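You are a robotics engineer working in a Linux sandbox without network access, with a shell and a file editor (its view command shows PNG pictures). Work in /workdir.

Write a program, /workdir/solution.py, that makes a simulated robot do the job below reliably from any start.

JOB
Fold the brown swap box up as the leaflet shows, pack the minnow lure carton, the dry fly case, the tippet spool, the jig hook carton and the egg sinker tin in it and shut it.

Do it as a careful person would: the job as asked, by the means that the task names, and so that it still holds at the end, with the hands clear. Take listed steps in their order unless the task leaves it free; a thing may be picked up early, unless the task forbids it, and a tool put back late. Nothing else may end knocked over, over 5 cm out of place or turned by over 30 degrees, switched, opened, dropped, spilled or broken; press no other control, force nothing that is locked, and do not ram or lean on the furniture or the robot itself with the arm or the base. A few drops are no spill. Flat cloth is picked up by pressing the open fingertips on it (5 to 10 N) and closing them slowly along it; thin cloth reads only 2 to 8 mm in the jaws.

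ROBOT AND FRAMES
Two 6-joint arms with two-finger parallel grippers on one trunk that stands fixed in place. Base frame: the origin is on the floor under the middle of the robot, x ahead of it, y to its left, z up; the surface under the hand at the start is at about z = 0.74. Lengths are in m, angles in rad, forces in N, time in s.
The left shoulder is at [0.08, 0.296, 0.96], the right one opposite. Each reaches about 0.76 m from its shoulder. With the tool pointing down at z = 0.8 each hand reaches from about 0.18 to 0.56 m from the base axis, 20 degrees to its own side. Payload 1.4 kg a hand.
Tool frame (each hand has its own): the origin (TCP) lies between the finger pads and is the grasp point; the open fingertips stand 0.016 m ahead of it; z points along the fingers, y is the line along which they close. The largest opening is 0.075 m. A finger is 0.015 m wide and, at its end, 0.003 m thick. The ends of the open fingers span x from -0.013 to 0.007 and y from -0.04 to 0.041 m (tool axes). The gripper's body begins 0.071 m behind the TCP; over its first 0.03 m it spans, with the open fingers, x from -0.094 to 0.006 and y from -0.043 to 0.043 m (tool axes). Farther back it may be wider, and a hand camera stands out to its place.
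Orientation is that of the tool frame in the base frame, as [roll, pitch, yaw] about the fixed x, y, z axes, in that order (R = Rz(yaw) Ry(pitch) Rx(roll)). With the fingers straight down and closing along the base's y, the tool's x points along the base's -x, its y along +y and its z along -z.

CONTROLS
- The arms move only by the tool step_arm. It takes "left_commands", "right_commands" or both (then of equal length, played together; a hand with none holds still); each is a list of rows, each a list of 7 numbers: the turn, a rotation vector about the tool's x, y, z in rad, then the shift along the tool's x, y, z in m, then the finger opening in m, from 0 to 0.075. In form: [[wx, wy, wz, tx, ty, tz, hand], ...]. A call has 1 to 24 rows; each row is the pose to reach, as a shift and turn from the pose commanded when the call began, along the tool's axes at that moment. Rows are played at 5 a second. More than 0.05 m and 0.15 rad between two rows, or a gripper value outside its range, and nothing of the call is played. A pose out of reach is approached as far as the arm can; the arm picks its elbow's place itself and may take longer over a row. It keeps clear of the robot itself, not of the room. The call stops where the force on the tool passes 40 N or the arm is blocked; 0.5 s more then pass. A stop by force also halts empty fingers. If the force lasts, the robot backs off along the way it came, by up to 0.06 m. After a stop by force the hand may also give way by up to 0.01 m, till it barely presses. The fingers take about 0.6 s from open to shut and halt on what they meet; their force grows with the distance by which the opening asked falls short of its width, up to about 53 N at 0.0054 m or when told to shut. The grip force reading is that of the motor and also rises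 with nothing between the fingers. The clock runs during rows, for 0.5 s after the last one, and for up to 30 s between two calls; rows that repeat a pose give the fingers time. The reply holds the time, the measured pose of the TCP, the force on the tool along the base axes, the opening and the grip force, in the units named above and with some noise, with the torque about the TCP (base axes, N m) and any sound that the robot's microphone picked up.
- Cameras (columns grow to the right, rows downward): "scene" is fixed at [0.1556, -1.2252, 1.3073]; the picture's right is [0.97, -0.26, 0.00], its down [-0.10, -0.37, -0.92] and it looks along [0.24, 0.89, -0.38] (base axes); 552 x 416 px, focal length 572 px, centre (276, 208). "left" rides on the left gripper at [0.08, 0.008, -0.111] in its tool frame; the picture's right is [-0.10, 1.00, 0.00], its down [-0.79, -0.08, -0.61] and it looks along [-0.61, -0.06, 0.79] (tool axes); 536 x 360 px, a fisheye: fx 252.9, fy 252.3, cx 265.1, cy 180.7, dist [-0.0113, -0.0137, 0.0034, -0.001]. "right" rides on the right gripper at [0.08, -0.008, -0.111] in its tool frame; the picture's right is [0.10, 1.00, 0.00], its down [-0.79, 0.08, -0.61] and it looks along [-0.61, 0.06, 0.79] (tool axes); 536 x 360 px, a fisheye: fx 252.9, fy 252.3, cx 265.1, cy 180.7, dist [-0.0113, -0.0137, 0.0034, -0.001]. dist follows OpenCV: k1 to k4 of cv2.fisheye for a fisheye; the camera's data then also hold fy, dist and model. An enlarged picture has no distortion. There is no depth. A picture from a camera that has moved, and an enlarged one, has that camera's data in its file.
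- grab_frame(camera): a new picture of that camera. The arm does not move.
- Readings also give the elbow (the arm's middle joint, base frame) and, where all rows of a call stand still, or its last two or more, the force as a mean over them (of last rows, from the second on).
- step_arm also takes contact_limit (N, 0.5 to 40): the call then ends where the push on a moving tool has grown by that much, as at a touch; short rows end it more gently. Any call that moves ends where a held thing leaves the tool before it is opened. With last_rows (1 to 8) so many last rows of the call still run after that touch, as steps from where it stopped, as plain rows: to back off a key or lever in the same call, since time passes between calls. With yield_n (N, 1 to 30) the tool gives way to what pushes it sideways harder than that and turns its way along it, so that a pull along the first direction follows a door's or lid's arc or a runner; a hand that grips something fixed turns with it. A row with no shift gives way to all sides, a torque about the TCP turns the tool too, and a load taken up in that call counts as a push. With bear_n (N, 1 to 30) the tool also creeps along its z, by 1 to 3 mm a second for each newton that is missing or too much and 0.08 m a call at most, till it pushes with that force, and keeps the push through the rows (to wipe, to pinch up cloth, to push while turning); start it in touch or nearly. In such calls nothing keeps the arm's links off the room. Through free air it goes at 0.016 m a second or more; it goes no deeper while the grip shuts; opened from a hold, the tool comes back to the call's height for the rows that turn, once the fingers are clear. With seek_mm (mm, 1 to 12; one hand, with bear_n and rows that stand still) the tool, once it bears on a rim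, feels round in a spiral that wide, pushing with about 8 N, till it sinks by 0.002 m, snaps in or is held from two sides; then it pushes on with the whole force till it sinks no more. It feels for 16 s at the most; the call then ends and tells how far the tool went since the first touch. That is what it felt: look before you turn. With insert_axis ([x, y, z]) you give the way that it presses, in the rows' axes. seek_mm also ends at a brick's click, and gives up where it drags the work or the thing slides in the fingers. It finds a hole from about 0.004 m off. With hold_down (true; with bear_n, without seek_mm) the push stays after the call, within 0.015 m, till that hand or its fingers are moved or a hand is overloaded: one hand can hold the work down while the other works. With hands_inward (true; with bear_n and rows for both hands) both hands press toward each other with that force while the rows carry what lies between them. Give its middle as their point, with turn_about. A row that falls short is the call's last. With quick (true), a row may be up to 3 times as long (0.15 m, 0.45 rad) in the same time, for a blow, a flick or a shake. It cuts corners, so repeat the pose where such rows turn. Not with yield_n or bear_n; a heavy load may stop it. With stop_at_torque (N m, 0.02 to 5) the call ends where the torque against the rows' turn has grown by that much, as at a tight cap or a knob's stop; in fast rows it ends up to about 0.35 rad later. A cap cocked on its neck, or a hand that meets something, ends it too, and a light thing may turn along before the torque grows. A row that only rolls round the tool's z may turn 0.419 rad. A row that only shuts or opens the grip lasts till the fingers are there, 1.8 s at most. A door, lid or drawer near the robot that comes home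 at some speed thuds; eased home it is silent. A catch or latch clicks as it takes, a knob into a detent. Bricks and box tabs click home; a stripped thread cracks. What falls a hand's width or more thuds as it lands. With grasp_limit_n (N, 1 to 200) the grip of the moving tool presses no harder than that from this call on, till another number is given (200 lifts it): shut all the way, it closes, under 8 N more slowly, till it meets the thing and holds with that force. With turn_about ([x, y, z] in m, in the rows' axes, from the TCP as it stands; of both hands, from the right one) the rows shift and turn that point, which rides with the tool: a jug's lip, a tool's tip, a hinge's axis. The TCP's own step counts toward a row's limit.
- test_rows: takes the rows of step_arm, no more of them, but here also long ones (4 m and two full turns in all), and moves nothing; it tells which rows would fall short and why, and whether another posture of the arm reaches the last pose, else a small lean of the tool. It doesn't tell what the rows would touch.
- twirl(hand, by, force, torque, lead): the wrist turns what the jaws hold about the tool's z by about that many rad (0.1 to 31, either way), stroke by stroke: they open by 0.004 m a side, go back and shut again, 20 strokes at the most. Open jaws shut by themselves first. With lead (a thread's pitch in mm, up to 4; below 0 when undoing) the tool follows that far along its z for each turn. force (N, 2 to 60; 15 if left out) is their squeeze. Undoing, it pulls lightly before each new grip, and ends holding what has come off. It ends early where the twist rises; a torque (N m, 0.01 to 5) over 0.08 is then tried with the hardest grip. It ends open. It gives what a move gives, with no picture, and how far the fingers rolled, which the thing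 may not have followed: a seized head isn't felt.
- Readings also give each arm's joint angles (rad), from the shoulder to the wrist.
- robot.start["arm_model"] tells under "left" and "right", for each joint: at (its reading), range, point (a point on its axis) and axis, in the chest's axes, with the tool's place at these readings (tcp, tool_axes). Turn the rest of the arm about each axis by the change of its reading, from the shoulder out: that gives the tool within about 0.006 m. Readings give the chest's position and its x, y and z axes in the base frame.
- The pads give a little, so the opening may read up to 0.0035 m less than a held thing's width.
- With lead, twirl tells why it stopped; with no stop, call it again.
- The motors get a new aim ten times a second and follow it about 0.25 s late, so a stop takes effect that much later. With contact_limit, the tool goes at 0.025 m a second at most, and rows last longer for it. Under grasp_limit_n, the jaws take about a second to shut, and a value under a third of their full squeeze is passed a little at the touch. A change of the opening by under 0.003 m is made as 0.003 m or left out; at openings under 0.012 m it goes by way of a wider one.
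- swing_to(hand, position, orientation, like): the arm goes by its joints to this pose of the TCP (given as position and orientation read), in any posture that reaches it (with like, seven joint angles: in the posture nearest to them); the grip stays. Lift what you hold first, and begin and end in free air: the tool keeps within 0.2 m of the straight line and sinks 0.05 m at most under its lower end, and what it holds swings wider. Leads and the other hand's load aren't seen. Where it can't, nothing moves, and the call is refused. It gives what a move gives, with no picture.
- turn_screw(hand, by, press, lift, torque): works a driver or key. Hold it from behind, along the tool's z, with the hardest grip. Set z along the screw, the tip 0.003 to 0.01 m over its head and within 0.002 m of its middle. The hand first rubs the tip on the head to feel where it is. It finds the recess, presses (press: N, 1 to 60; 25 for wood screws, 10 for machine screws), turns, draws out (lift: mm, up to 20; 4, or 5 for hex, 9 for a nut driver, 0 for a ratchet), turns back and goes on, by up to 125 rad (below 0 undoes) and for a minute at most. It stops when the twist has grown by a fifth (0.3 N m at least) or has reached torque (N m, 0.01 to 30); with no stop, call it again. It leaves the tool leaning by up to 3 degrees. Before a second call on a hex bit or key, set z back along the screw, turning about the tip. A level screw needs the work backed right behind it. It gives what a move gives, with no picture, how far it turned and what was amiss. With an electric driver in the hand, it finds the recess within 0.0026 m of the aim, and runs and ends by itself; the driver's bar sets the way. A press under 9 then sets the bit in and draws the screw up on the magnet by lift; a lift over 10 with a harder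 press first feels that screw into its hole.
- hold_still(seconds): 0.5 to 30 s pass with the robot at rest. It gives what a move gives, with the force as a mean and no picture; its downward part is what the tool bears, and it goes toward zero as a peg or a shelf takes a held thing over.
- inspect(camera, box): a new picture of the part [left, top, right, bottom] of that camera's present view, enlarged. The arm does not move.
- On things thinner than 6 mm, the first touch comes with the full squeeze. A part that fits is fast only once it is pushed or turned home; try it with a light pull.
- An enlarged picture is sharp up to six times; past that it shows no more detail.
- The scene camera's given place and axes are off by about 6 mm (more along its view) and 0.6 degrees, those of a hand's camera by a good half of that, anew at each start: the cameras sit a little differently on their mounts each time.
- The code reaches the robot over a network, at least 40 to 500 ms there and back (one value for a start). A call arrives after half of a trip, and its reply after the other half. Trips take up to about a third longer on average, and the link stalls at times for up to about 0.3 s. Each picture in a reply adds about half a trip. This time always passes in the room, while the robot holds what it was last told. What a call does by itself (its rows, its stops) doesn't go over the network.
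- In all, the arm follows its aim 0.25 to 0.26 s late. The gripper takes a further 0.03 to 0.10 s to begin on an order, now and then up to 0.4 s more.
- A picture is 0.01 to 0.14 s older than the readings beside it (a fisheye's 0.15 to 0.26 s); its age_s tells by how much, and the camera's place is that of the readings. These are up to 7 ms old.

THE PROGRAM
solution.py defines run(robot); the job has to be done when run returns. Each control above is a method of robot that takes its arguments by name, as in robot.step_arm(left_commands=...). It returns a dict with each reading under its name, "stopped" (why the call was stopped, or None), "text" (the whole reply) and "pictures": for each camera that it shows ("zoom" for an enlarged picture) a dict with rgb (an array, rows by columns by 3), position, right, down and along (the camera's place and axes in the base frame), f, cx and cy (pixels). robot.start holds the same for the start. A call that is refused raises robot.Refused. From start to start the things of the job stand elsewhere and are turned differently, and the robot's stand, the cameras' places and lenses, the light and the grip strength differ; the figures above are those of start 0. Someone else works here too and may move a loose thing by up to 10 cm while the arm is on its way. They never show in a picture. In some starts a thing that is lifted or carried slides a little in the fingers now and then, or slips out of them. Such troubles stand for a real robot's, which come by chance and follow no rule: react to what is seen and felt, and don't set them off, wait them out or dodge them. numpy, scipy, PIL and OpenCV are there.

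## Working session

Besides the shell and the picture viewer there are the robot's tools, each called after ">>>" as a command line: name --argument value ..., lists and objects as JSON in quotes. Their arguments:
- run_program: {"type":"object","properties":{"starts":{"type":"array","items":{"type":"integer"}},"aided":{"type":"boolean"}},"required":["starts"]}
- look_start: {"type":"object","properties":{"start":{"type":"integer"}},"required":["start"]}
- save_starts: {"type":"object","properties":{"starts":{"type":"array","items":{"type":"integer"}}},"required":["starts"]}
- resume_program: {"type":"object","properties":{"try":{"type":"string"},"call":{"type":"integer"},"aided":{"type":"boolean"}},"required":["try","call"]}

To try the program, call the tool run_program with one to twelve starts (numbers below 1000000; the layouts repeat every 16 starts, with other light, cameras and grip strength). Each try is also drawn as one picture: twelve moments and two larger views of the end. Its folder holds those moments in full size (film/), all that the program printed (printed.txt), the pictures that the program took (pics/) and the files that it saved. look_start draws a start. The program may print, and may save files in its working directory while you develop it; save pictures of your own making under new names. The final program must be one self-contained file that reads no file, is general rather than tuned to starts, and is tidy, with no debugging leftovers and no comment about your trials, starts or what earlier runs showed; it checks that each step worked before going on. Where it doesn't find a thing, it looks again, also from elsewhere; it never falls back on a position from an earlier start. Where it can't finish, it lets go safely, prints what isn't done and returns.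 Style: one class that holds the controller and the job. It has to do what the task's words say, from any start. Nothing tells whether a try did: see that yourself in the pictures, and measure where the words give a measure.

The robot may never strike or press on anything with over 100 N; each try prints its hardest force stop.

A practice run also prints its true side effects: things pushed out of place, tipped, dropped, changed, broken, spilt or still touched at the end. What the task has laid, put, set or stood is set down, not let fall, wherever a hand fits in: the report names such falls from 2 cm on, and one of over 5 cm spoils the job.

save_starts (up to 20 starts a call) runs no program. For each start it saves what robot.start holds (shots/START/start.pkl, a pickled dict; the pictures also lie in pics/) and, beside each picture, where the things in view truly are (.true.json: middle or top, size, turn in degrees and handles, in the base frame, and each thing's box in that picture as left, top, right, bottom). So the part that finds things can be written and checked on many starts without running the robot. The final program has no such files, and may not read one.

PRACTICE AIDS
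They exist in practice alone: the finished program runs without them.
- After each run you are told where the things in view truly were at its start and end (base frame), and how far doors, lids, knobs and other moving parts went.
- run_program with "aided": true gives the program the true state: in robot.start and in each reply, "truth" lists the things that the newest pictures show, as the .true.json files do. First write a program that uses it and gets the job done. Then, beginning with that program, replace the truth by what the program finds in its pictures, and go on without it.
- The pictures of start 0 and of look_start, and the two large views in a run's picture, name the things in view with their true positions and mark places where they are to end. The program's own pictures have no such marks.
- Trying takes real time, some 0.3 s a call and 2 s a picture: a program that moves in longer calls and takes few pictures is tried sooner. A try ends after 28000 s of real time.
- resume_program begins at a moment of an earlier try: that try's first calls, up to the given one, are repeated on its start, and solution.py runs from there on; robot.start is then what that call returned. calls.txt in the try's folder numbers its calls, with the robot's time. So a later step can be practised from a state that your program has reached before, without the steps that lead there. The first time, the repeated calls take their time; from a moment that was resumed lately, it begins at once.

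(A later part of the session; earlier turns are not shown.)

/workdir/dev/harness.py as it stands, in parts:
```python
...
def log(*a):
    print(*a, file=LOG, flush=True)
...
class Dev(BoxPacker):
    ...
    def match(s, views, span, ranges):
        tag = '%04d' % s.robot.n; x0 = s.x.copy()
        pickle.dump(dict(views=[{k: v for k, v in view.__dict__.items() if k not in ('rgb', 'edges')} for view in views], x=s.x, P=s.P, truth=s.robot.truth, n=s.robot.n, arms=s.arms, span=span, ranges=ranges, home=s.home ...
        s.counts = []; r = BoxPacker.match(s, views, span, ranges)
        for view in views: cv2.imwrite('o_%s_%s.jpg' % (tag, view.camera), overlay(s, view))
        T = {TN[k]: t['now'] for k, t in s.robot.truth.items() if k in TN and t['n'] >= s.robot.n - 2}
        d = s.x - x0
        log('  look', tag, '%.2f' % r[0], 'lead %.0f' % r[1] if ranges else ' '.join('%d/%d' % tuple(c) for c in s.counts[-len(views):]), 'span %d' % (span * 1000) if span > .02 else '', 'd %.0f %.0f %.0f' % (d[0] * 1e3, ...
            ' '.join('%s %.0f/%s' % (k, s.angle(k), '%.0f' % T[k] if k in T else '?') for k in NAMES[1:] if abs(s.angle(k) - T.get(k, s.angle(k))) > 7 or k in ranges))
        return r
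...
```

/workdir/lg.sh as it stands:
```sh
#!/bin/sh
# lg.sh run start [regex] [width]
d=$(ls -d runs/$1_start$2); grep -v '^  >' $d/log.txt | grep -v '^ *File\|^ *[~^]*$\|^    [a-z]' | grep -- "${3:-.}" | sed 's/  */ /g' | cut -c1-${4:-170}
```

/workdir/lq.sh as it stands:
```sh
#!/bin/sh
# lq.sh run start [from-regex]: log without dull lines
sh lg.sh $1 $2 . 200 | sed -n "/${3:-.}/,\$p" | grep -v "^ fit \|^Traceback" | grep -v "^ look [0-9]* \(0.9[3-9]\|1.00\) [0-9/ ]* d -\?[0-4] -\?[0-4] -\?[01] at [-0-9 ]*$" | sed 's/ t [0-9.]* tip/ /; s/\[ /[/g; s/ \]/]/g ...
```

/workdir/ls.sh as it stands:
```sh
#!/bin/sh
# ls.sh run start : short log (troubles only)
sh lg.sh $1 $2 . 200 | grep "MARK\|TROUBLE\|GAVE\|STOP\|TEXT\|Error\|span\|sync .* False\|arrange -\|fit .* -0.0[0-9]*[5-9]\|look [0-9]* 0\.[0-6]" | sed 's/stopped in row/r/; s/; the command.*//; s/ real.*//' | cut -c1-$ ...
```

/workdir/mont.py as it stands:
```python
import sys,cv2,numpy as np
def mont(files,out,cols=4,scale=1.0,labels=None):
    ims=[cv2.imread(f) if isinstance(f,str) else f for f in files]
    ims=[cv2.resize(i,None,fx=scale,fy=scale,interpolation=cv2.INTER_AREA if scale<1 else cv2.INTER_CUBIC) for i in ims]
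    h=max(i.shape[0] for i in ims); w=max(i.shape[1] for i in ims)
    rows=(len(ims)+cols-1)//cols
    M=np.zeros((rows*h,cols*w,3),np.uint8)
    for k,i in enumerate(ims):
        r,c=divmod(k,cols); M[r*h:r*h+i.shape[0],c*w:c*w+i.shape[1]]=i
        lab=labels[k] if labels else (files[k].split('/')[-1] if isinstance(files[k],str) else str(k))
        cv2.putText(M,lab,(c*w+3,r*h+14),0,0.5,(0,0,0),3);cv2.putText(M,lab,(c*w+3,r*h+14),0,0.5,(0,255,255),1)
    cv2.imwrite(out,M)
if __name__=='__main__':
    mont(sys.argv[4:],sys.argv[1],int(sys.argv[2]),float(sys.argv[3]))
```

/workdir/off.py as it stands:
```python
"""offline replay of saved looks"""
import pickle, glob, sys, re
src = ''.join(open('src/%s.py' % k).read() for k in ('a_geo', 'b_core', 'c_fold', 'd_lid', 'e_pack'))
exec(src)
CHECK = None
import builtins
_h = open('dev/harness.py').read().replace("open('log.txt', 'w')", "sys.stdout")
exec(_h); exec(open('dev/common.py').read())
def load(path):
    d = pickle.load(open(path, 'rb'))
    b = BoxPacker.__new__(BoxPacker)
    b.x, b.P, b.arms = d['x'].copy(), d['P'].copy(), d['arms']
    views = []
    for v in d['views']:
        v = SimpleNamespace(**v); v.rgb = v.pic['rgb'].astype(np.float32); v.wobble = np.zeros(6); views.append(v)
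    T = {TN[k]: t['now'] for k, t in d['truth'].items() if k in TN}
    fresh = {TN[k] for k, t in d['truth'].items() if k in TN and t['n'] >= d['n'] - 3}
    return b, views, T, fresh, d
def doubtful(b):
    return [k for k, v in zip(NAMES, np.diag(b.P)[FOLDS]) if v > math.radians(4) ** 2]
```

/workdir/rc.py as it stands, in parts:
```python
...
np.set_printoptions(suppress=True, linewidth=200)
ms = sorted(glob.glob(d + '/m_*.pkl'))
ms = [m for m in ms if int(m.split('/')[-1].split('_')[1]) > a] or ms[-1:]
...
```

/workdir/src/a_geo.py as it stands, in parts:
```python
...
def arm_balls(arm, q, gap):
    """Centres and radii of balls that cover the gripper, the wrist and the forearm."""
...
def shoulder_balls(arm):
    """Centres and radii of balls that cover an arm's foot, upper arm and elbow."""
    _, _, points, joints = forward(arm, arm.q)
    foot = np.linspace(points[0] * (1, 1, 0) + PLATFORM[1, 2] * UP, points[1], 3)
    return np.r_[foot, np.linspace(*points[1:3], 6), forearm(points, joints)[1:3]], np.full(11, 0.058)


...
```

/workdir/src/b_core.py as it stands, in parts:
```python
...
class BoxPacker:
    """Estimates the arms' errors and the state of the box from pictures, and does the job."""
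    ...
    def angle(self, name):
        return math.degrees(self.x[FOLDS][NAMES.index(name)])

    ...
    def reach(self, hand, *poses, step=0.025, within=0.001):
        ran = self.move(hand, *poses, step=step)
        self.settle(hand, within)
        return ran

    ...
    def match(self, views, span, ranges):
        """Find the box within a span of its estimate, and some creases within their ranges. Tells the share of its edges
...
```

```bash
cd /workdir && for s in 54 57 59 60 63 65 66 69 70 71 73 78; do echo "--- $s"; sh ls.sh 063 $s | grep -v "held thing left\|heard: click"; done 2>&1 | cut -c1-170 | head -150
```

```text
--- 54
find 1 | fold_sides 221 | fold_ears 294 | 
fold_front 370 | fold_back 433 | 
# 477 TEXT ['right hand out of reach, approached as far as the arm can: row 15 (row 15: the arm would meet the other arm; short by
fold_wings 535 | 
pack 719 | shut 776 | 
--- 57
find 1 | fold_sides 254 | fold_ears 383 | 
# 438 STOP r 7 (left hand): the force on the tool passed its limit at 42 N (the readings
fold_front 462 | fold_back 517 | fold_wings 606 | 
 remark arrange -0.006 [ 0.385 -0.176 -10. ]
 remark arrange -0.003 [ 0.41 -0.201 0. ]
pack 774 | shut 847 | 
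--- 59
find 1 | fold_sides 214 | fold_ears 288 | 
fold_front 362 | fold_back 424 | fold_wings 503 | 
 look 0601 0.63 235/283 168/362 d 0 -4 1 at 390 -181 -9 
pack 674 | shut 743 | 
--- 60
find 1 | fold_sides 239 | fold_ears 311 | 
# 371 STOP r 6 (left hand): the force on the tool passed its limit at 40 N (the readings
fold_front 395 | fold_back 456 | fold_wings 528 | 
 remark arrange -0.006 [ 0.385 -0.172 -10. ]
 remark arrange -0.001 [ 0.41 -0.197 10. ]
 look 0571 0.32 90/428 d 0 0 0 at 410 -200 10 
 look 0571 0.83 365/441 span 110 d -49 -29 4 at 361 -229 14 
 look 0585 0.35 139/441 110/460 d 0 0 0 at 361 -229 14 
 look 0585 0.84 373/420 366/463 span 110 d -71 -36 8 at 290 -265 22 
 remark TROUBLE the left hand has no room to work
 remark TROUBLE the left hand has no room to work
 remark TROUBLE the left hand has no room to work
GAVE UP

--- 63
find 1 | fold_sides 304 | fold_ears 373 | 
fold_front 446 | fold_back 502 | 
# 538 TEXT ['right hand out of reach, approached as far as the arm can: row 16 (row 16: the arm would meet the other arm; short by
# 562 TEXT ['right hand out of reach, approached as far as the arm can: row 2 (row 2: the arm would meet the other arm; short by 0
fold_wings 619 | pack 784 | 
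# 817 TEXT ['right hand out of reach, approached as far as the arm can: row 7 (row 7: the arm would meet the other arm; short by 0
 remark sync right False
 remark sync left False
# 820 STOP r 1 (left hand): the arm was blocked (hand on something outside)
# 820 TEXT ['left hand out of reach, approached as far as the arm can: row 1 (row 1: the arm would meet the other arm; short by 0.
 look 0829 0.36 lead 6 d 0 0 0 at 410 -79 3 back 87/71 lid 84/32 flap 72/83
 look 0829 0.68 lead 101 span 110 d 1 64 -1 at 411 -16 2 back 65/71 lid 41/32
shut 1020 | 
--- 65
find 1 | fold_sides 346 | fold_ears 447 | 
# 502 STOP r 7 (left hand): the force on the tool passed its limit at 44 N (the readings
fold_front 526 | fold_back 602 | fold_wings 673 | 
 remark arrange -0.004 [ 0.385 -0.173 -10. ]
pack 926 | shut 989 | 
--- 66
find 1 | fold_sides 231 | fold_ears 358 | 
 remark sync left False
fold_front 433 | fold_back 505 | fold_wings 572 | pack 714 | 
# 739 TEXT ['left hand out of reach, approached as far as the arm can: row 2 (row 2: the arm would meet the other arm; short by 0.
 remark sync right False
 remark sync left False
# 742 TEXT ['right hand out of reach, approached as far as the arm can: row 1 (row 1: the arm would meet the other arm; short by 0
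 remark sync right False
 look 0749 0.34 lead 6 d 0 0 0 at 410 -93 2 back 87/90 lid 84/39 flap 72/116 wingN 85/74
 look 0749 0.74 lead 66 span 110 d 1 61 -5 at 410 -32 -3 back 89/90 lid 42/39 flap 72/116 wingN 85/74
# 832 TEXT ['left hand out of reach, approached as far as the arm can: row 7 (row 7: the arm would meet the other arm; short by 0.
 remark sync right False
 remark sync left False
# 835 STOP r 1 (left hand): the arm was blocked (hand on something outside)
# 835 TEXT ['left hand out of reach, approached as far as the arm can: row 1 (row 1: the arm would meet the other arm; short by 0.
 look 0844 0.36 lead 18 d 0 0 0 at 413 -99 -10 back 87/? lid 84/33 flap 72/85 wingN 86/73
 look 0844 0.68 lead 34 span 110 d 14 67 1 at 427 -32 -9 back 72/? lid 66/33 flap 72/85 wingN 86/73
shut 957 | 
--- 69
find 1 | fold_sides 268 | fold_ears 341 | 
fold_front 416 | fold_back 474 | fold_wings 545 | pack 725 | shut 787 | 
--- 70
find 1 | fold_sides 218 | fold_ears 288 | 
fold_front 366 | fold_back 424 | 
# 465 TEXT ['right hand out of reach, approached as far as the arm can: row 12 (row 12: the arm would meet the other arm; short by
fold_wings 522 | pack 713 | shut 767 | 
--- 71
find 1 | fold_sides 231 | fold_ears 360 | 
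 look 0387 0.63 lead 99 d 7 2 0 at 404 -243 -1 front 42/43
fold_front 445 | fold_back 502 | fold_wings 581 | 
 remark arrange -0.006 [ 0.385 -0.162 -10. ]
 remark arrange -0.003 [ 0.385 -0.162 -10. ]
pack 750 | shut 802 | 
--- 73
find 1 | 
# 114 STOP r 16 (right hand): the force on the tool passed its limit at 40 N (the readin
 remark TROUBLE a side does not come off the table
 remark fit right -0.007
 remark fit right -0.007
# 261 STOP stopped (right hand): the force on the tool passed its limit at 40 N (the readings are fro
# 261 TEXT ['stopped (right hand): the force on the tool passed its limit at 40 N (the readings are from after the stop)
fold_sides 407 | fold_ears 579 | 
fold_front 656 | 
 remark fit left -0.009
fold_back 716 | fold_wings 781 | 
 remark arrange -0.007 [ 0.385 -0.178 -10. ]
 remark arrange -0.003 [ 0.41 -0.203 0. ]
 remark fit left -0.006
pack 983 | shut 1048 | 
--- 78
find 1 | 
# 219 STOP r 7 (left hand): the arm was blocked (hand on something outside)
fold_sides 253 | 
 remark TROUBLE an ear does not stay in
 remark TROUBLE an ear does not stay in
fold_ears 518 | 
 remark arrange -0.007 [ 0.372 -0.212 -10. ]
 remark TROUBLE the left hand has no room to work
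fold_front 625 | fold_back 682 | fold_wings 750 | 
 remark arrange -0.013 [ 0.36 -0.219 -20. ]
 remark arrange -0.008 [ 0.36 -0.219 -20. ]
 remark fit left -0.006
 remark fit left -0.005
 remark fit left -0.006
pack 935 | 
 look 0946 0.69 173/216 276/433 d 2 -3 1 at 362 -220 -19 
shut 987 | 
```

```bash
cd /workdir && sh lq.sh 063 60 '== pack' | cut -c1-170 | head -80; tail -12 runs/063_start60/printed.txt | cut -c1-200
```

```text
===== pack
 remark arrange -0.006 [0.385 -0.172 -10.]
 remark arrange -0.001 [0.41 -0.197 10.]
 look 0539 0.81 lead 59 d 0 -4 -1 at 410 -201 9 back 41/? lid 20/?
 spot 541 l minnow -0.64 [5. -5.] 0 [242. 240.]
 spot 541 l dry fl 0.81 [6. -5.] -2 [166. 293.]
 spot 541 l tippet 0.90 [1. -9.] 0 [69. 360.]
 spot 541 l jig ho 0.70 [-1. -7.] 3 [144. 202.]
 spot 541 l egg si 0.90 [3. -6.] 0 [74. 278.]
 spot 545 l minnow 0.88 [-1. -6.] 0 [238. 238.]
 spot 545 l dry fl 0.93 [2. -6.] -1 [163. 291.]
 spot 545 l tippet -0.76 [3. -5.] 0 [73. 361.]
 spot 545 l jig ho 0.30 [5. -14.] 66 [149. 192.]
 spot 545 l egg si 0.93 [2. -5.] 0 [75. 277.]
 spot 548 l tippet 1.05 [3. -5.] 0 [72. 362.]
 spot 548 l jig ho 0.22 [13. -15.] -18 [157. 189.]
 spot 549 s jig ho 0.10 [-17. -23.] -18 [128. 186.]
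 spot 552 l jig ho 0.83 [4. -6.] -1 [152. 199.]
 spot 555 l minnow 0.73 [1. -7.] -4 [241. 234.]
 spot 558 l minnow 10.75 [3. -5.] -2 [243. 235.]
# 568 astride left  [243.6 235.5 16.3] miss [0.7 0.4 -0.1] [-0. -0.4 0.] F [2.6 -0.5 -2.6] gap 0.0576 grip 0.1
# 569 grasp left  [242.8 235.4 14.2] miss [-0.1 0.1 0.5] [-0.1 0.4 0.2] F [-1.8 0.1 1.8] gap 0.0322 grip 7.2
 look 0571 0.32 90/428 d 0 0 0 at 410 -200 10 
 look 0571 0.83 365/441 span 110 d -49 -29 4 at 361 -229 14 
# 578 laid left  [66.1 -5.9 22.5] miss [4.9 -6.8 20.4] [-1.9 -1.4 -0.3] F [-1.1 2.7 5.1] gap 0.0289 grip 11.7
 look 0585 0.35 139/441 110/460 d 0 0 0 at 361 -229 14 
 look 0585 0.84 373/420 366/463 span 110 d -71 -36 8 at 290 -265 22 
 spot 585 l minnow 0.75 [-4. -2.] -1 [143. -6.]
 spot 588 l minnow 0.75 [-5. 3.] -3 [143. -1.]
 spot 591 l dry fl 0.88 [2. -7.] -1 [356. 264.]
 spot 595 l dry fl 10.82 [3. -6.] 0 [357. 265.]
# 605 astride left  [356.8 264.4 10.7] miss [-0.6 -0.4 -0.6] [-0. 0. -0.1] F [0. 0.6 -1.7] gap 0.0719 grip 0.1
# 606 grasp left  [358.8 264.1 14.5] miss [1.3 0.1 3.1] [-0.1 -0.1 0.2] F [-1.4 0.8 -0.3] gap 0.0437 grip 7.4
 look 0609 0.88 365/417 d 1 2 0 at 290 -262 22 
# 616 laid left  [10.1 15.6 11.] miss [1. -2.1 8.9] [-0.6 -0.2 -0.] F [-1.4 1.3 6.] gap 0.0437 grip 6.5
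 spot 620 l dry fl 1.00 [-3. -4.] -0 [11. 17.]
 remark TROUBLE the left hand has no room to work
 look 0626 0.86 lead 154 d 0 1 -0 at 290 -263 22 back 41/40 lid 21/22
 remark TROUBLE the left hand has no room to work
 look 0631 0.86 lead 150 d -0 0 0 at 290 -263 22 back 41/40 lid 21/22
 remark TROUBLE the left hand has no room to work
GAVE UP
```

```bash
cd /workdir && python3 rc.py 063 60 568 582 left | cut -c1-130; grep -n "^CARRY\|^HEADROOM\|^GOODS" -A0 src/a_geo.py; sed -n '/^GOODS/,/^$/p' src/a_geo.py; ls runs/063_start60 | grep "o_05[78]"; python3 mont.py v/a.jpg 2 0.9 runs/063_start60/o_0571_s*.jpg runs/063_start60/o_0585_s*.jpg
```

```text
568 tip [608.6  74.8  15.7] cmd- [-5. -1.  4.] z [ 0.13 -0.54 -0.83] yz 11.4 dq [ 1. -8. -3. 25. -7.  6.] F [ 2.6 -0.5 -2.6] ff [0
569 tip [607.9  74.5  13.6] cmd- [-4. -3. -7.] z [ 0.12 -0.54 -0.83] yz 10.6 dq [ 6. 10.  8. -7. -6.  3.] F [-1.8  0.1  1.8] ff [0
570 tip [ 473.2 -185.1   64.7] cmd- [-4. -1. -5.] z [ 0.35 -0.5  -0.79] yz 18.0 dq [ 7.  9. -2.  2.  6.  9.] F [-9.9 13.5  0. ] ff
572 tip [ 422.6 -210.8   32.4] cmd- [ -8.   1. -17.] z [ 0.28 -0.5  -0.82] yz 10.4 dq [  4.  24.   8.  -8. -18.   7.] F [-0.5  1.6
573 tip [ 421.9 -212.1   33.5] cmd- [ -7.  -1. -13.] z [ 0.28 -0.51 -0.81] yz 10.1 dq [  4.  29. -17.  11. -19.   6.] F [0.3 0.3 1
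574 tip [ 422.2 -212.5   29.2] cmd- [ -7.  -0. -11.] z [ 0.27 -0.51 -0.82] yz 10.2 dq [  4.  19.  -3.   5. -18.   2.] F [0.7 0.3 1
575 tip [ 421.9 -211.5   26.2] cmd- [-4. -5. 12.] z [ 0.27 -0.51 -0.82] yz 9.9 dq [  6. -19.  -4.  11. -13.   7.] F [ 5.4 -7.3 -2.
576 tip [ 421.  -208.5   25.1] cmd- [-0. -7. 18.] z [ 0.27 -0.5  -0.82] yz 10.2 dq [  6. -22. -18.  17.   1.  11.] F [-0.1  1.6 -1
577 tip [ 420.6 -211.5   30.1] cmd- [-1. -8. 20.] z [ 0.27 -0.5  -0.82] yz 9.8 dq [  5. -26. -14.  11.  -9.   5.] F [-0.9  2.9 -2.
578 tip [ 426.7 -218.6   21.9] cmd- [ -8.  13. -36.] z [ 0.29 -0.54 -0.79] yz 10.9 dq [-4. 55.  7.  4. -9. -2.] F [-1.1  2.7  5.1]
579 tip [ 426.5 -215.5    9.7] cmd- [ -7.   5. -17.] z [ 0.29 -0.52 -0.8 ] yz 10.9 dq [  4.  30. -12.  24.   0.   6.] F [-7.6 12.4
580 tip [ 422.3 -210.9   78.6] cmd- [ 3. -3. 18.] z [ 0.27 -0.51 -0.82] yz 10.0 dq [ -3. -18. -24.  17. -11.  -7.] F [-0.4  0.8 -2
581 tip [ 422.3 -210.9   78.6] cmd- [ 3. -3. 18.] z [ 0.27 -0.51 -0.82] yz 10.0 dq [ -3. -18. -24.  17. -11.  -7.] F [-0.5  0.3 -1
19:HEADROOM = 0.04
--
24:CARRY = 0.068
--
248:GOODS = {"minnow lure carton": good(0.03, 0.09, 0.024, 21, 8, 0.6, (0.063, 0.002)),
GOODS = {"minnow lure carton": good(0.03, 0.09, 0.024, 21, 8, 0.6, (0.063, 0.002)),
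         "dry fly case": good(0.044, 0.066, 0.018, 110, 30, 0.25, (0.01, 0.018)),
         "tippet spool": good(0.05, 0.05, 0.018, 186, 21, 0.22, (-0.053, -0.036), pale_side=True),
         "jig hook carton": good(0.038, 0.046, 0.018, 265, 30, 0.22, (-0.053, 0.022)),
         "egg sinker tin": good(0.042, 0.042, 0.02, 357, 14, 0.35, (0.01, -0.043))}

o_0571_scene.jpg
o_0585_left.jpg
o_0585_scene.jpg
```

View /workdir/v/a.jpg

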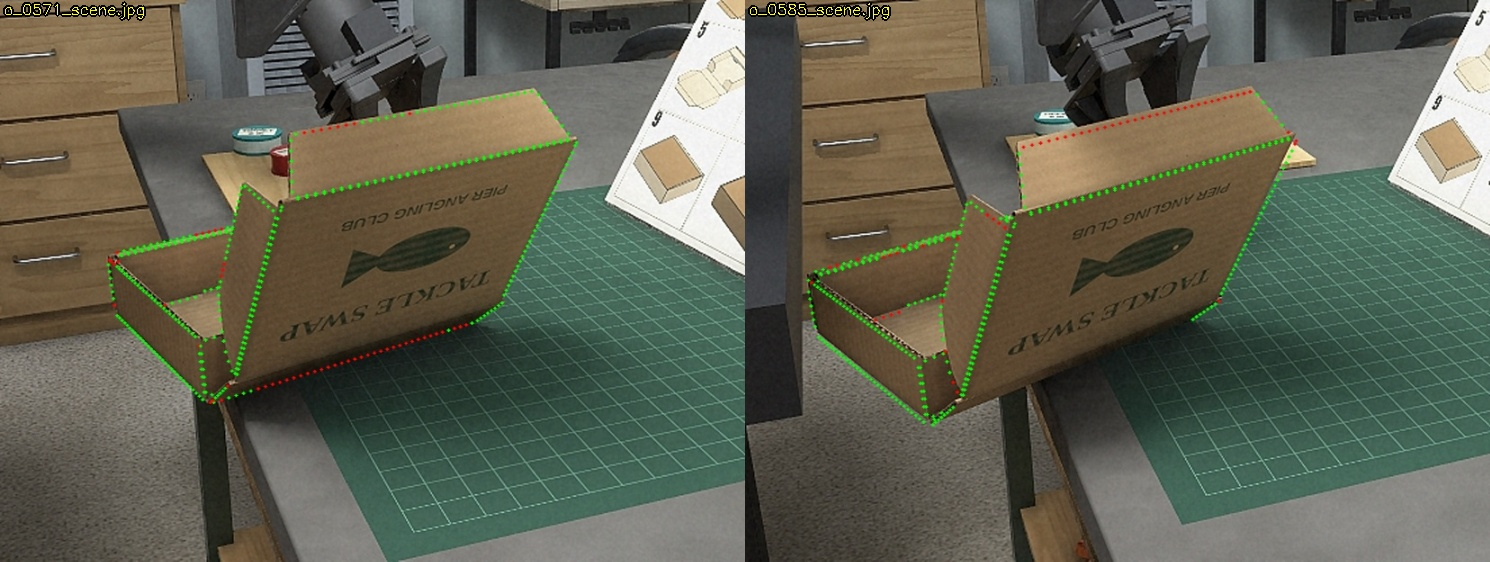

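```bash
cd /workdir && cat > t46.py <<'EOF'
import sys, pickle, glob, re, numpy as np
ns = {}
exec(open('src/a_geo.py').read() + ''.join(open(f).read() for f in sorted(glob.glob('src/[b-z]_*.py'))), ns)
globals().update(ns)
np.set_printoptions(suppress=True, linewidth=200)
for d in sorted(sum((glob.glob('runs/' + a) for a in sys.argv[1:]), [])):
    ev = [(int(m[1]), m[2], m[3]) for l in open(d + '/log.txt') for m in [re.match(r"# (\d+) TEXT \[.(\w+) hand out of reach.*other arm; (.*?)\)", l)] if m]
    if not ev: continue
    m = pickle.load(open(d + '/ck_fold_sides.pkl', 'rb'))
    b = BoxPacker.__new__(BoxPacker); b.x = m['x']; b.arms = m['arms']
    recs = [r for r in pickle.load(open(d + '/recs.pkl', 'rb')) if len(r) > 5]
    for n, hand, text in ev:
        last = {r[0]: r for r in recs if r[5] <= n}
        print(d[5:], n, hand, text, 'L', last['left'][2].round(2), last['left'][6], 'R', last['right'][2].round(2), last['right'][6])
        for label, kl, kr in (('read/read', 2, 2), ('sent/read', 1, 2), ('read/sent', 2, 1), ('sent/sent', 1, 1)):
            B = {}
            for h, k in (('left', kl), ('right', kr)):
                b.arms[h].q = last[h][k]
                B[h] = list(map(np.concatenate, zip(arm_balls(b.arms[h], last[h][k], last[h][6]), shoulder_balls(b.arms[h]))))
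            D = np.linalg.norm(B['left'][0][:, None] - B['right'][0], axis=2) - B['left'][1][:, None] - B['right'][1]
            print('    ', label, ' '.join('L%d-R%d:%d' % (*np.unravel_index(k, D.shape), D.flat[k] * 1e3) for k in np.argsort(D, None)[:4]))
EOF
python3 t46.py '06[23]_*'
```

```text
062_start54 517 right short by 0.002 m and 0.07 rad L [ 0.68  0.98  1.22  0.74  1.53 -0.2 ] 0.0087 R [ 0.98  0.08  2.02  0.92  1.7  -0.19] 0.0021
     read/read L50-R39:6 L49-R39:19 L31-R39:22 L32-R39:24
     sent/read L49-R39:7 L50-R39:8 L30-R39:23 L31-R39:24
     read/sent L33-R39:30 L32-R39:36 L50-R39:38 L34-R39:39
     sent/sent L50-R39:33 L32-R39:46 L49-R39:48 L31-R39:49
063_start54 477 right short by 0.003 m and 0.087 rad L [ 0.65  1.07  1.04  0.84  1.52 -0.23] 0.0085 R [ 1.    0.14  2.    0.93  1.8  -0.24] 0.0021
     read/read L50-R39:11 L49-R39:16 L31-R39:27 L30-R39:32
     sent/read L49-R39:8 L50-R39:15 L30-R39:24 L48-R39:28
     read/sent L33-R39:35 L34-R39:39 L32-R39:45 L50-R39:49
     sent/sent L50-R39:46 L32-R39:55 L33-R39:61 L31-R39:62
063_start63 538 right short by 0.002 m and 0.105 rad L [ 0.66  0.93  1.31  0.65  1.51 -0.2 ] 0.0086 R [ 1.02  0.11  2.    0.88  1.71 -0.26] 0.0022
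     read/read L50-R39:7 L49-R39:19 L31-R39:23 L32-R39:26
     sent/read L49-R39:7 L50-R39:7 L30-R39:23 L31-R39:23
     read/sent L33-R39:33 L32-R39:37 L50-R39:38 L34-R39:43
     sent/sent L50-R39:33 L32-R39:46 L49-R39:47 L31-R39:49
063_start63 562 right short by 0.001 m and 0.052 rad L [ 0.66  0.93  1.31  0.65  1.51 -0.2 ] 0.0086 R [ 1.05  0.1   1.99  0.89  1.72 -0.29] 0.0022
     read/read L50-R39:9 L49-R39:17 L31-R39:25 L32-R39:32
     sent/read L49-R39:8 L50-R39:12 L30-R39:24 L48-R39:27
     read/sent L34-R39:87 L33-R39:91 L35-R39:92 L35-R16:94
     sent/sent L34-R16:100 L50-R39:102 L35-R16:104 L33-R16:105
063_start63 817 right short by 0.004 m and 0.052 rad L [0.53 0.82 1.41 0.6  1.14 0.64] 0.0 R [0.41 0.72 1.43 0.9  1.47 0.33] 0.0689
     read/read L8-R1:23 L14-R6:25 L10-R3:26 L17-R5:26
     sent/read L14-R6:-4 L17-R5:-2 L20-R4:0 L8-R0:1
     read/sent L8-R4:-13 L8-R3:-9 L1-R4:-9 L10-R5:-9
     sent/sent L39-R39:-23 L13-R16:-23 L12-R19:-22 L3-R5:-20
063_start63 820 left short by 0.026 m and 0.0 rad L [0.52 0.82 1.41 0.63 1.14 0.63] 0.0 R [0.4  0.71 1.42 0.94 1.48 0.32] 0.0697
     read/read L14-R6:37 L17-R5:38 L17-R6:38 L20-R4:40
     sent/read L14-R6:53 L17-R5:53 L20-R4:55 L17-R6:58
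     read/sent L14-R39:16 L14-R37:28 L17-R39:29 L17-R37:30
     sent/sent L14-R39:39 L39-R39:43 L14-R37:47 L17-R39:51
063_start66 739 left short by 0.01 m and 0.017 rad L [0.6  0.82 1.38 0.56 1.2  0.65] 0.0 R [0.37 0.7  1.45 0.96 1.5  0.4 ] 0.0689
     read/read L8-R1:22 L20-R4:22 L10-R3:24 L17-R5:25
     sent/read L20-R4:44 L17-R5:45 L17-R4:45 L14-R6:46
     read/sent L14-R39:13 L14-R37:19 L17-R37:25 L7-R4:27
     sent/sent L14-R39:41 L39-R39:45 L14-R37:45 L39-R36:50
063_start66 742 right short by 0.027 m and 0.07 rad L [0.6  0.82 1.38 0.56 1.2  0.65] 0.0 R [0.37 0.7  1.45 0.96 1.5  0.4 ] 0.0689
     read/read L8-R1:22 L20-R4:22 L10-R3:24 L17-R5:25
     sent/read L8-R1:22 L20-R4:22 L10-R3:24 L17-R5:25
     read/sent L14-R39:15 L7-R4:19 L14-R37:21 L8-R4:21
     sent/sent L14-R39:15 L7-R4:19 L14-R37:21 L8-R4:21
063_start66 832 left short by 0.004 m and 0.052 rad L [0.59 0.97 1.04 0.86 1.18 0.44] 0.0 R [0.31 0.64 1.59 0.84 1.4  0.55] 0.0692
     read/read L8-R1:24 L10-R3:28 L7-R1:28 L1-R1:30
     sent/read L10-R1:-7 L14-R5:-6 L17-R4:-5 L17-R5:-4
     read/sent L8-R4:-14 L1-R4:-8 L7-R2:-6 L0-R2:-4
     sent/sent L39-R39:-26 L13-R19:-18 L3-R3:-16 L20-R22:-16
063_start66 835 left short by 0.022 m and 0.017 rad L [0.58 0.96 1.04 0.89 1.2  0.44] 0.0 R [0.3  0.63 1.58 0.89 1.41 0.53] 0.07
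     read/read L8-R1:41 L20-R4:42 L10-R3:43 L17-R5:45
     sent/read L20-R4:52 L17-R5:52 L17-R4:53 L14-R6:54
     read/sent L14-R39:19 L14-R37:31 L17-R39:34 L13-R39:36
     sent/sent L14-R39:37 L39-R39:47 L14-R37:48 L17-R39:52
063_start70 465 right short by 0.002 m and 0.07 rad L [ 0.64  1.06  1.07  0.82  1.52 -0.24] 0.0086 R [ 1.09  0.16  2.    0.93  1.87 -0.32] 0.002
     read/read L49-R39:24 L48-R39:24 L50-R39:25 L30-R39:40
     sent/read L48-R39:18 L49-R39:18 L50-R39:30 L30-R39:34
     read/sent L33-R39:30 L34-R39:35 L32-R39:39 L50-R39:43
     sent/sent L50-R39:39 L32-R39:49 L31-R39:55 L49-R39:55
```

```bash
cd /workdir && sh lq.sh 063 66 '== shut' | cut -c1-230 | head -60
```

```text
===== shut
 look 0719 0.84 lead 34 d -3 5 0 at 404 -101 0 back 35/38 lid 25/22
 look 0724 0.79 340/366 276/418 d 5 -5 0 at 409 -106 1 
# 726 backed left  [-3.8 76.3 37.3] miss [-4.6 -3.4 -3.5] [0.2 0.7 -0.1] F [-1.7 3.3 14.4] gap 0.0129 grip 4.8
# 728 raised right  [-1.6 -67.2 56.3] miss [-1.7 -2.6 -3.6] [-0.6 0.5 -0.1] F [2.5 -5. 0.5] gap 0.07 grip 0.7
# 730 over right  [0.7 -69.2 64.9] miss [0.9 -15.2 14.9] [-0.8 0.3 -1.1] F [-2.7 -10. 9.9] gap 0.0697 grip 0.2
 look 0735 0.81 lead 41 d 1 13 2 at 410 -93 2 lid 46/44 flap 78/66 bearF 93/104 bearN 89/103 wingN 85/77
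# 737 bent left  [2.3 34. 137.1] miss [2.4 -4.9 1.7] [-0.8 -0.7 0.1] F [-8. 18.5 1.4] gap 0.0 grip 40.6
# 738 tucked left  [14.2 50.1 66.4] miss [15. -22. 27.3] [-7.4 -2.1 -0.1] F [0.2 11.6 7.9] gap 0.0 grip 40.5
# 739 TEXT ['left hand out of reach, approached as far as the arm can: row 2 (row 2: the arm would meet the other arm; short by 0.01 m and 0.017 rad)']
 remark sync right False
 remark sync left False
# 742 TEXT ['right hand out of reach, approached as far as the arm can: row 1 (row 1: the arm would meet the other arm; short by 0.027 m and 0.07 rad)']
 remark sync right False
 look 0749 0.34 lead 6 d 0 0 0 at 410 -93 2 back 87/90 lid 84/39 flap 72/116 wingN 85/74
 look 0749 0.74 lead 66 span 110 d 1 61 -5 at 410 -32 -3 back 89/90 lid 42/39 flap 72/116 wingN 85/74
 remark sync right True
 remark sync left True
 look 0758 0.70 lead 20 d 3 3 -0 at 413 -29 -3 back 40/? lid 35/26
 look 0761 0.71 lead 26 d -0 0 0 at 413 -28 -3 lid 34/26 wingF 80/?
 look 0764 0.71 lead 39 d -0 0 0 at 413 -28 -3 lid 33/26 wingN 75/74
 look 0768 0.74 272/375 363/492 d -1 0 0 at 412 -28 -3 
 remark arrange 0.014 [0.402 -0.085 -50.]
 look 0780 0.83 lead 15 d 5 2 1 at 407 -83 -49 back 44/? lid 29/?
# 783 gripped right  [-102.6 -131. 150.5] miss [-1.9 -1.6 -0.] [-0.2 0.3 0.1] F [0.9 0.9 -1.6] gap 0.0 grip 40.7
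 look 0787 0.76 lead 40 d -0 2 0 at 407 -81 -49 back 39/? lid 24/?
 look 0790 0.77 lead 272 d 0 -0 -0 at 407 -82 -49 back 38/? lid 25/?
 look 0793 0.79 lead 12 d -4 4 -0 at 402 -77 -49 wingN 86/74
 look 0802 0.75 268/389 294/471 d 3 -6 -0 at 405 -84 -50 
 remark arrange 0.013 [0.41 -0.112 -10.]
 look 0813 0.74 lead inf d -0 0 -1 at 410 -112 -11 back 38/39 lid 26/?
 look 0818 0.71 276/330 256/415 d -0 2 1 at 410 -109 -11 wingN 86/74
# 820 backed left  [-4.5 76.3 36.5] miss [-5.9 -2.4 -4.2] [0.4 0.8 -0.6] F [-3.3 3.1 14.3] gap 0.0126 grip 4.4
# 822 raised right  [-2.2 -66.9 57.8] miss [-2.5 -1.8 -2.1] [-0.7 0.3 0.] F [0. -3.8 3.5] gap 0.0703 grip 1.0
# 824 over right  [-1.9 -65.3 64.3] miss [-3.9 -10.8 14.3] [-0.3 1.3 -0.9] F [-2.9 -9.3 10.1] gap 0.07 grip 0.1
 look 0829 0.70 lead 13 d 3 10 1 at 413 -99 -10 lid 48/44 flap 79/83 bearF 88/101 bearN 86/101 wingN 86/74
# 831 bent left  [1.6 42.6 130.6] miss [1.5 -0.9 0.9] [-0.3 0.1 0.6] F [1.1 13.5 4.8] gap 0.0 grip 40.8
# 832 TEXT ['left hand out of reach, approached as far as the arm can: row 7 (row 7: the arm would meet the other arm; short by 0.015 m and 0.0 rad)', 'right hand out of reach, approached as far as th
 remark sync right False
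 remark sync left False
# 834 tucked left  [10.8 54.9 79.8] miss [0. 0. 0.] [0. 0. 0.] F [0.5 11.1 7.] gap 0.0 grip 41.0
# 835 STOP stopped in row 1 (left hand): the arm was blocked (hand on something outside); the command
# 835 TEXT ['left hand out of reach, approached as far as the arm can: row 1 (row 1: the arm would meet the other arm; short by 0.019 m and 0.035 rad)', 'right hand out of reach, approached as far as 
 remark sync left True
 remark sync right True
 look 0844 0.36 lead 18 d 0 0 0 at 413 -99 -10 back 87/? lid 84/33 flap 72/85 wingN 86/73
 look 0844 0.68 lead 34 span 110 d 14 67 1 at 427 -32 -9 back 72/? lid 66/33 flap 72/85 wingN 86/73
 look 0849 0.73 lead 6 d 2 0 -0 at 428 -32 -9 back 42/? lid 32/26 wingN 82/73
 look 0852 0.73 lead 7 d 0 -0 -0 at 429 -32 -9 wingF 80/? wingN 82/73
 look 0855 0.74 lead inf d -0 0 0 at 429 -32 -9 wingN 74/73
 look 0859 0.73 260/355 377/521 d -0 -1 1 at 428 -34 -9 
 remark arrange 0.014 [0.402 -0.085 -50.]
 look 0868 0.75 lead 14 d 3 2 1 at 405 -83 -49 back 43/? lid 32/?
# 870 gripped right  [-104.2 -126. 148.3] miss [-1.1 0.4 -1.8] [-0. 0.4 -0.1] F [2. 3.5 -0.6] gap 0.0022 grip 53.0
# 871 STOP stopped in row 18 (right hand): the held thing left the tool; the commanded pose is now th
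 remark sync left True
 remark sync right True
 look 0878 0.78 lead 42 d 2 -3 0 at 407 -86 -49 back 35/? lid 19/? wingN 74/84
 look 0881 0.79 lead 86 d -0 0 0 at 407 -86 -49 back 34/? lid 20/? wingN 74/84
 look 0884 0.79 lead 4 d 0 -0 0 at 407 -86 -49 wingN 73/84
```

```bash
cd /workdir && sh lq.sh 063 66 '== fold_wings' | sed '/== pack/,$d' | cut -c1-150; sh lq.sh 063 63 '== fold_wings' | sed '/== pack/,$d' | cut -c1-150;  sh lq.sh 063 63 '== shut' | head -9 | cut -c1-150; cat > t47.py <<'EOF'
from off import *
for d0 in sorted(sum((glob.glob('runs/' + a) for a in sys.argv[1:]), [])):
    marks = {m[1]: int(m[2]) for l in open(d0 + '/log.txt') for m in [re.match(r'MARK (\w+) (\d+)', l)] if m}
    if 'pack' not in marks: continue
    ms = sorted(glob.glob(d0 + '/m_*.pkl')); out = []
    for n0 in (marks['fold_wings'], marks['pack']):
        f = [m for m in ms if int(m.split('/')[-1].split('_')[1]) > n0][0]
        b, views, T, fresh, d = load(f)
        out.append(' '.join('%s %.0f/%s' % (k, b.angle(k), '%.1f' % T[k] if k in fresh else '?') for k in ('wingF', 'wingN', 'flap', 'sideN', 'sideF', 'bearN', 'bearF')))
    over = [re.sub(r'\s+', ' ', l.split('miss')[1].split(']')[0]) for l in open(d0 + '/log.txt') if ' over right' in l]
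    print(d0[5:], out[1], over)
EOF
python3 t47.py '06[23]_*'
```

```text
===== fold_wings
 look 0510 0.79 125/185 318/377 d -0 -1 -0 at 408 -110 -10 
 remark arrange 0.015 [0.402 -0.092 -50.]
 look 0519 0.80 lead 19 d -1 -2 -1 at 401 -94 -51 back 49/? lid 24/?
# 521 gripped right  [117.2 -145. 144.9] miss [-0.4 1.1 -2.1] [0.1 0.2 0.4] F [4.1 0.5 0.2] gap 0.0022 grip 52.7
# 524 twisted right  [81.3 -136.7 148.8] miss [0.3 -2.6 -1.3] [0.6 -0.1 -1.9] F [3.7 -0.7 0.6] gap 0.0022 grip 52.9
 look 0528 0.83 lead 210 d -2 -1 0 at 399 -95 -50 back 49/? lid 24/?
 look 0531 0.84 lead 44 d 0 -0 -0 at 399 -95 -50 wingF 88/88
 remark arrange 0.015 [0.399 -0.095 -50.42]
 look 0536 0.81 lead inf d 1 2 1 at 400 -93 -50 back 49/? lid 24/?
# 538 gripped right  [-117.8 -144.5 145.7] miss [-0.3 -0.8 -1.9] [0. 0.1 -0.] F [1.5 -1.9 -0.4] gap 0.0022 grip 53.1
# 541 twisted right  [-82.5 -137.1 149.1] miss [-4.8 0.5 -1.5] [-0.6 -0.7 5.6] F [-0.8 2.9 0.] gap 0.0025 grip 53.3
 look 0545 0.79 lead 9 d -1 -0 -1 at 399 -93 -51 back 50/? lid 23/?
 look 0548 0.81 lead 18 d 0 -0 0 at 399 -94 -50 wingN 84/84
 remark arrange 0.015 [0.41 -0.106 0.]
 look 0554 0.81 lead 24 d -0 1 -0 at 410 -105 -0 back 48/? lid 22/?
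# 561 gripped right  [-19.4 -165.8 191.1] miss [0.7 0.1 0.3] [0. -0.3 0.1] F [3.2 -0.2 0.3] gap 0.0022 grip 53.1
# 564 twisted right  [-21. -209.2 140.1] miss [-0.9 -0.2 -5.1] [0.8 -0.1 -0.] F [0.4 3. 1.6] gap 0.002 grip 52.8
 look 0568 0.86 lead 298 d 0 -0 -0 at 410 -105 -0 back 38/? lid 22/22
 look 0571 0.86 lead 10 d 0 -0 0 at 410 -105 -0 flap 62/66
MARK fold_wings 572 1034.1 real 2264 cpu 45
===== fold_wings
 look 0507 0.89 131/149 335/375 d -0 2 -0 at 405 -95 -4 
 remark arrange 0.014 [0.41 -0.086 -50.]
 look 0516 0.85 lead 26 d -2 0 -0 at 408 -86 -50 back 47/? lid 24/?
# 518 gripped right  [116.7 -148.2 144.4] miss [-1.3 1. -1.2] [-0.2 0.3 0.2] F [-2.3 1.9 0.2] gap 0.0022 grip 51.0
# 521 twisted right  [79.6 -138.9 148.3] miss [-0.4 -1.1 -0.6] [0.6 -0.2 -1.6] F [2.3 0.3 0.6] gap 0.0022 grip 51.2
 look 0525 0.82 lead 198 d -0 0 0 at 408 -86 -50 back 47/? lid 24/?
 look 0528 0.84 lead 13 d -0 -0 -0 at 408 -86 -50 wingF 88/88
 remark arrange 0.015 [0.408 -0.086 -50.07]
 look 0534 0.85 lead 42 d 2 4 0 at 410 -82 -50 back 47/? lid 25/?
# 537 gripped right  [-117.7 -149.1 143.5] miss [0. -0.7 -1.6] [-0.2 -0.1 -0.2] F [1.2 -3.5 -0.1] gap 0.0022 grip 51.2
# 538 TEXT ['right hand out of reach, approached as far as the arm can: row 16 (row 16: the arm would meet the other arm; short by 0.002 m and 0.105 r
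 remark sync right True
 look 0543 0.84 lead 28 d -3 -2 -1 at 407 -84 -50 back 55/? lid 16/? wingN 0/29
 look 0546 0.85 lead 62 d -0 0 -0 at 407 -84 -50 back 54/? lid 17/? wingN 0/29
 look 0549 0.92 lead 6 d -0 -0 0 at 407 -84 -50 wingN 59/29
 look 0552 0.90 lead 2 d -0 0 -0 at 406 -84 -50 wingN 52/29
 remark arrange 0.015 [0.406 -0.084 -50.415]
 look 0557 0.94 lead 96 d -0 0 -0 at 406 -84 -51 back 52/? lid 19/? wingN 52/29
# 561 gripped right  [-111.4 -130.7 153.5] miss [-1.4 0.4 0.5] [0.2 0.2 0.2] F [1.7 3.1 1.2] gap 0.0022 grip 51.1
# 562 TEXT ['right hand out of reach, approached as far as the arm can: row 2 (row 2: the arm would meet the other arm; short by 0.001 m and 0.052 rad
 remark sync right True
 look 0567 0.93 lead 204 d -2 -0 -1 at 405 -84 -51 back 52/? lid 20/? wingN 52/28
 look 0570 0.93 lead 245 d -0 0 0 at 405 -84 -51 back 52/? lid 21/? wingN 52/28
 look 0573 0.93 lead 3 d 0 0 -0 at 405 -84 -51 wingN 52/28
 look 0576 0.90 lead 6 d -0 0 -0 at 404 -84 -51 wingN 52/28
 remark arrange 0.015 [0.404 -0.084 -51.129]
 look 0581 0.85 lead 78 d -0 -2 -0 at 404 -86 -51 back 51/? lid 21/? wingN 52/28
# 586 gripped right  [-110. -129.5 151.4] miss [-1. -1.1 -1.6] [-0.1 0.3 0.6] F [2.1 2.2 -0.7] gap 0.0022 grip 51.0
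# 589 twisted right  [-84.4 -139.3 149.3] miss [-7.6 0.7 -1.9] [-0.7 -0.4 6.2] F [0.2 4.4 0.] gap 0.0026 grip 50.6
 look 0593 0.89 lead inf d 1 2 -0 at 405 -84 -52 back 50/? lid 20/?
 look 0596 0.89 lead 19 d 0 -0 0 at 405 -84 -52 wingN 84/84
 remark arrange 0.015 [0.41 -0.1 0.]
 look 0602 0.82 lead 24 d 1 2 1 at 411 -98 1 back 50/? lid 19/?
# 608 gripped right  [-20.7 -166.1 190.3] miss [-0.7 0.8 -0.7] [0.5 0.2 0.3] F [3.9 0.8 0.8] gap 0.002 grip 50.9
# 611 twisted right  [-21.5 -207.9 139.8] miss [-1.5 -0.1 -6.1] [0.9 0.1 -0.2] F [0.8 1.9 2.7] gap 0.0022 grip 50.9
 look 0615 0.77 lead 269 d 1 1 0 at 412 -97 1 back 40/? lid 20/21
 look 0618 0.81 lead 20 d 0 0 0 at 412 -97 1 flap 62/66
MARK fold_wings 619 1224.1 real 2600 cpu 71
===== shut
 look 0789 0.77 lead 1 d -1 4 -0 at 411 -91 2 back 40/39 lid 20/21
 look 0793 0.79 lead 13 d 4 -6 -1 at 415 -96 1 back 41/39 lid 19/21
 look 0798 0.74 218/305 376/501 d -1 2 0 at 414 -94 2 
# 800 backed left  [0.8 75.8 39.1] miss [0. -4. -1.7] [0.2 -0. -0.3] F [-2.1 5.5 15.] gap 0.013 grip 3.8
# 802 raised right  [-2.3 -66.6 56.2] miss [-1.9 -2.1 -3.9] [-0.1 0.5 -0.1] F [2.2 -4.2 1.2] gap 0.0702 grip 1.2
# 804 over right  [-2.5 -70.7 63.5] miss [-1.9 -16.9 13.6] [-0.9 1. -1.2] F [1.8 -10.2 8.7] gap 0.0697 grip 0.0
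 look 0809 0.87 lead 26 d -4 15 1 at 410 -79 3 lid 46/44 flap 66/66 bearF 89/101 bearN 90/102 wingN 84/76
# 816 bent left  [1.4 32.4 139.] miss [1.6 -6.7 3.7] [-1.6 -0.3 0.1] F [-10.1 18.1 0.] gap 0.0 grip 40.0
062_start48 wingF 88/88.5 wingN 88/87.7 flap 59/64.9 sideN 88/89.6 sideF 88/? bearN 91/90.8 bearF 89/85.8 [' [-1.7 -2.4 -6.1']
062_start49 wingF 86/88.4 wingN 88/88.3 flap 67/66.0 sideN 89/90.6 sideF 86/88.7 bearN 91/92.4 bearF 90/87.9 [' [-0.3 -2.9 -5.1']
062_start50 wingF 88/87.8 wingN 88/87.7 flap 62/65.2 sideN 89/90.5 sideF 88/? bearN 92/90.3 bearF 89/86.1 [' [-2.1 -3.1 -7.3']
062_start51 wingF 87/87.9 wingN 88/87.7 flap 58/65.4 sideN 88/89.7 sideF 88/88.7 bearN 92/92.4 bearF 95/91.9 [' [-1.9 -4.6 -5.3']
062_start52 wingF 88/88.2 wingN 88/87.3 flap 62/66.7 sideN 94/89.9 sideF 86/? bearN 89/89.1 bearF 89/87.2 [' [-1.9 -3.3 -5.8']
062_start53 wingF 89/89.0 wingN 88/86.6 flap 58/65.5 sideN 89/89.4 sideF 88/? bearN 97/94.6 bearF 97/96.0 [' [-2.9 -4.8 -5.8']
062_start54 wingF 89/89.3 wingN 87/56.4 flap 58/65.9 sideN 87/90.2 sideF 86/? bearN 92/90.3 bearF 95/90.5 [' [ 1.6 -5.8 -2.2', ' [-1.5 -4.8 -6. ', ' [-1.6 -4.4 -7.2', ' [-3.2 -4.5 -6.6', ' [-1.9 -3.8 -6.9', ' [-3.9 -3.8 -6.8', ' [-3.5 -4.4 -6.5', ' [ 0.1 -5.8 -7.6', ' [-1.4 -4.6 -7. ']
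062_start56 wingF 89/88.8 wingN 88/87.9 flap 61/66.0 sideN 88/88.8 sideF 88/88.7 bearN 92/90.2 bearF 92/90.3 [' [-2.3 -2.6 -5.9']
062_start58 wingF 89/? wingN 86/? flap 61/65.0 sideN 89/89.6 sideF 88/88.5 bearN 95/93.3 bearF 92/? [' [-1.8 -4.7 -6.1']
062_start61 wingF 89/89.3 wingN 88/88.7 flap 62/66.5 sideN 88/90.1 sideF 87/? bearN 94/90.5 bearF 92/92.5 [' [-3.9 -2.2 -5.9']
062_start62 wingF 89/88.3 wingN 88/87.9 flap 57/64.8 sideN 87/88.6 sideF 86/88.6 bearN 89/87.9 bearF 94/90.7 [' [-1.8 -3.5 -5.8']
063_start54 wingF 88/88.7 wingN 88/87.9 flap 65/67.1 sideN 87/90.1 sideF 94/? bearN 90/90.8 bearF 96/89.3 [' [-0.8 -3.6 -6.6']
063_start57 wingF 89/? wingN 86/84.4 flap 60/65.5 sideN 88/89.3 sideF 86/? bearN 93/93.1 bearF 90/? [' [-3.3 -2.7 -5. ']
063_start59 wingF 87/? wingN 88/? flap 60/65.9 sideN 88/89.5 sideF 88/88.7 bearN 90/90.8 bearF 92/? [' [-2.2 -2.1 -5.1']
063_start63 wingF 88/88.2 wingN 84/84.0 flap 62/65.8 sideN 92/90.7 sideF 86/? bearN 90/89.4 bearF 88/88.7 [' [ -1.9 -16.9 13.6', ' [-2.9 -2.5 -7.4', ' [-4. -3.2 -7.4']
063_start65 wingF 88/88.2 wingN 89/88.3 flap 61/65.7 sideN 89/90.1 sideF 88/88.8 bearN 92/91.5 bearF 89/86.4 [' [-1.6 -3. -5.7']
063_start66 wingF 88/87.7 wingN 85/84.1 flap 62/65.6 sideN 89/90.4 sideF 89/? bearN 89/88.2 bearF 93/89.5 [' [ 0.9 -15.2 14.9', ' [ -3.9 -10.8 14.3', ' [-2.7 -3.5 -5.8']
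063_start69 wingF 88/88.6 wingN 89/87.0 flap 58/65.6 sideN 89/89.7 sideF 87/? bearN 97/94.9 bearF 97/95.2 [' [-2.6 -3.6 -6.3']
063_start70 wingF 89/88.9 wingN 89/88.0 flap 59/66.1 sideN 88/89.7 sideF 93/? bearN 91/90.5 bearF 89/88.9 [' [-3.3 -5.8 -6.1']
063_start71 wingF 87/87.4 wingN 89/87.6 flap 63/65.4 sideN 88/88.7 sideF 87/88.7 bearN 89/88.6 bearF 91/88.0 [' [-3.6 -1.2 -5.4']
063_start73 wingF 89/? wingN 89/87.6 flap 57/64.9 sideN 88/88.4 sideF 88/? bearN 93/91.7 bearF 91/? [' [-1.9 -3.5 -4.7']
063_start78 wingF 88/87.8 wingN 88/88.4 flap 65/64.9 sideN 89/90.2 sideF 88/88.7 bearN 101/100.8 bearF 90/88.4 [' [-2.5 -4.7 -5.6']
```

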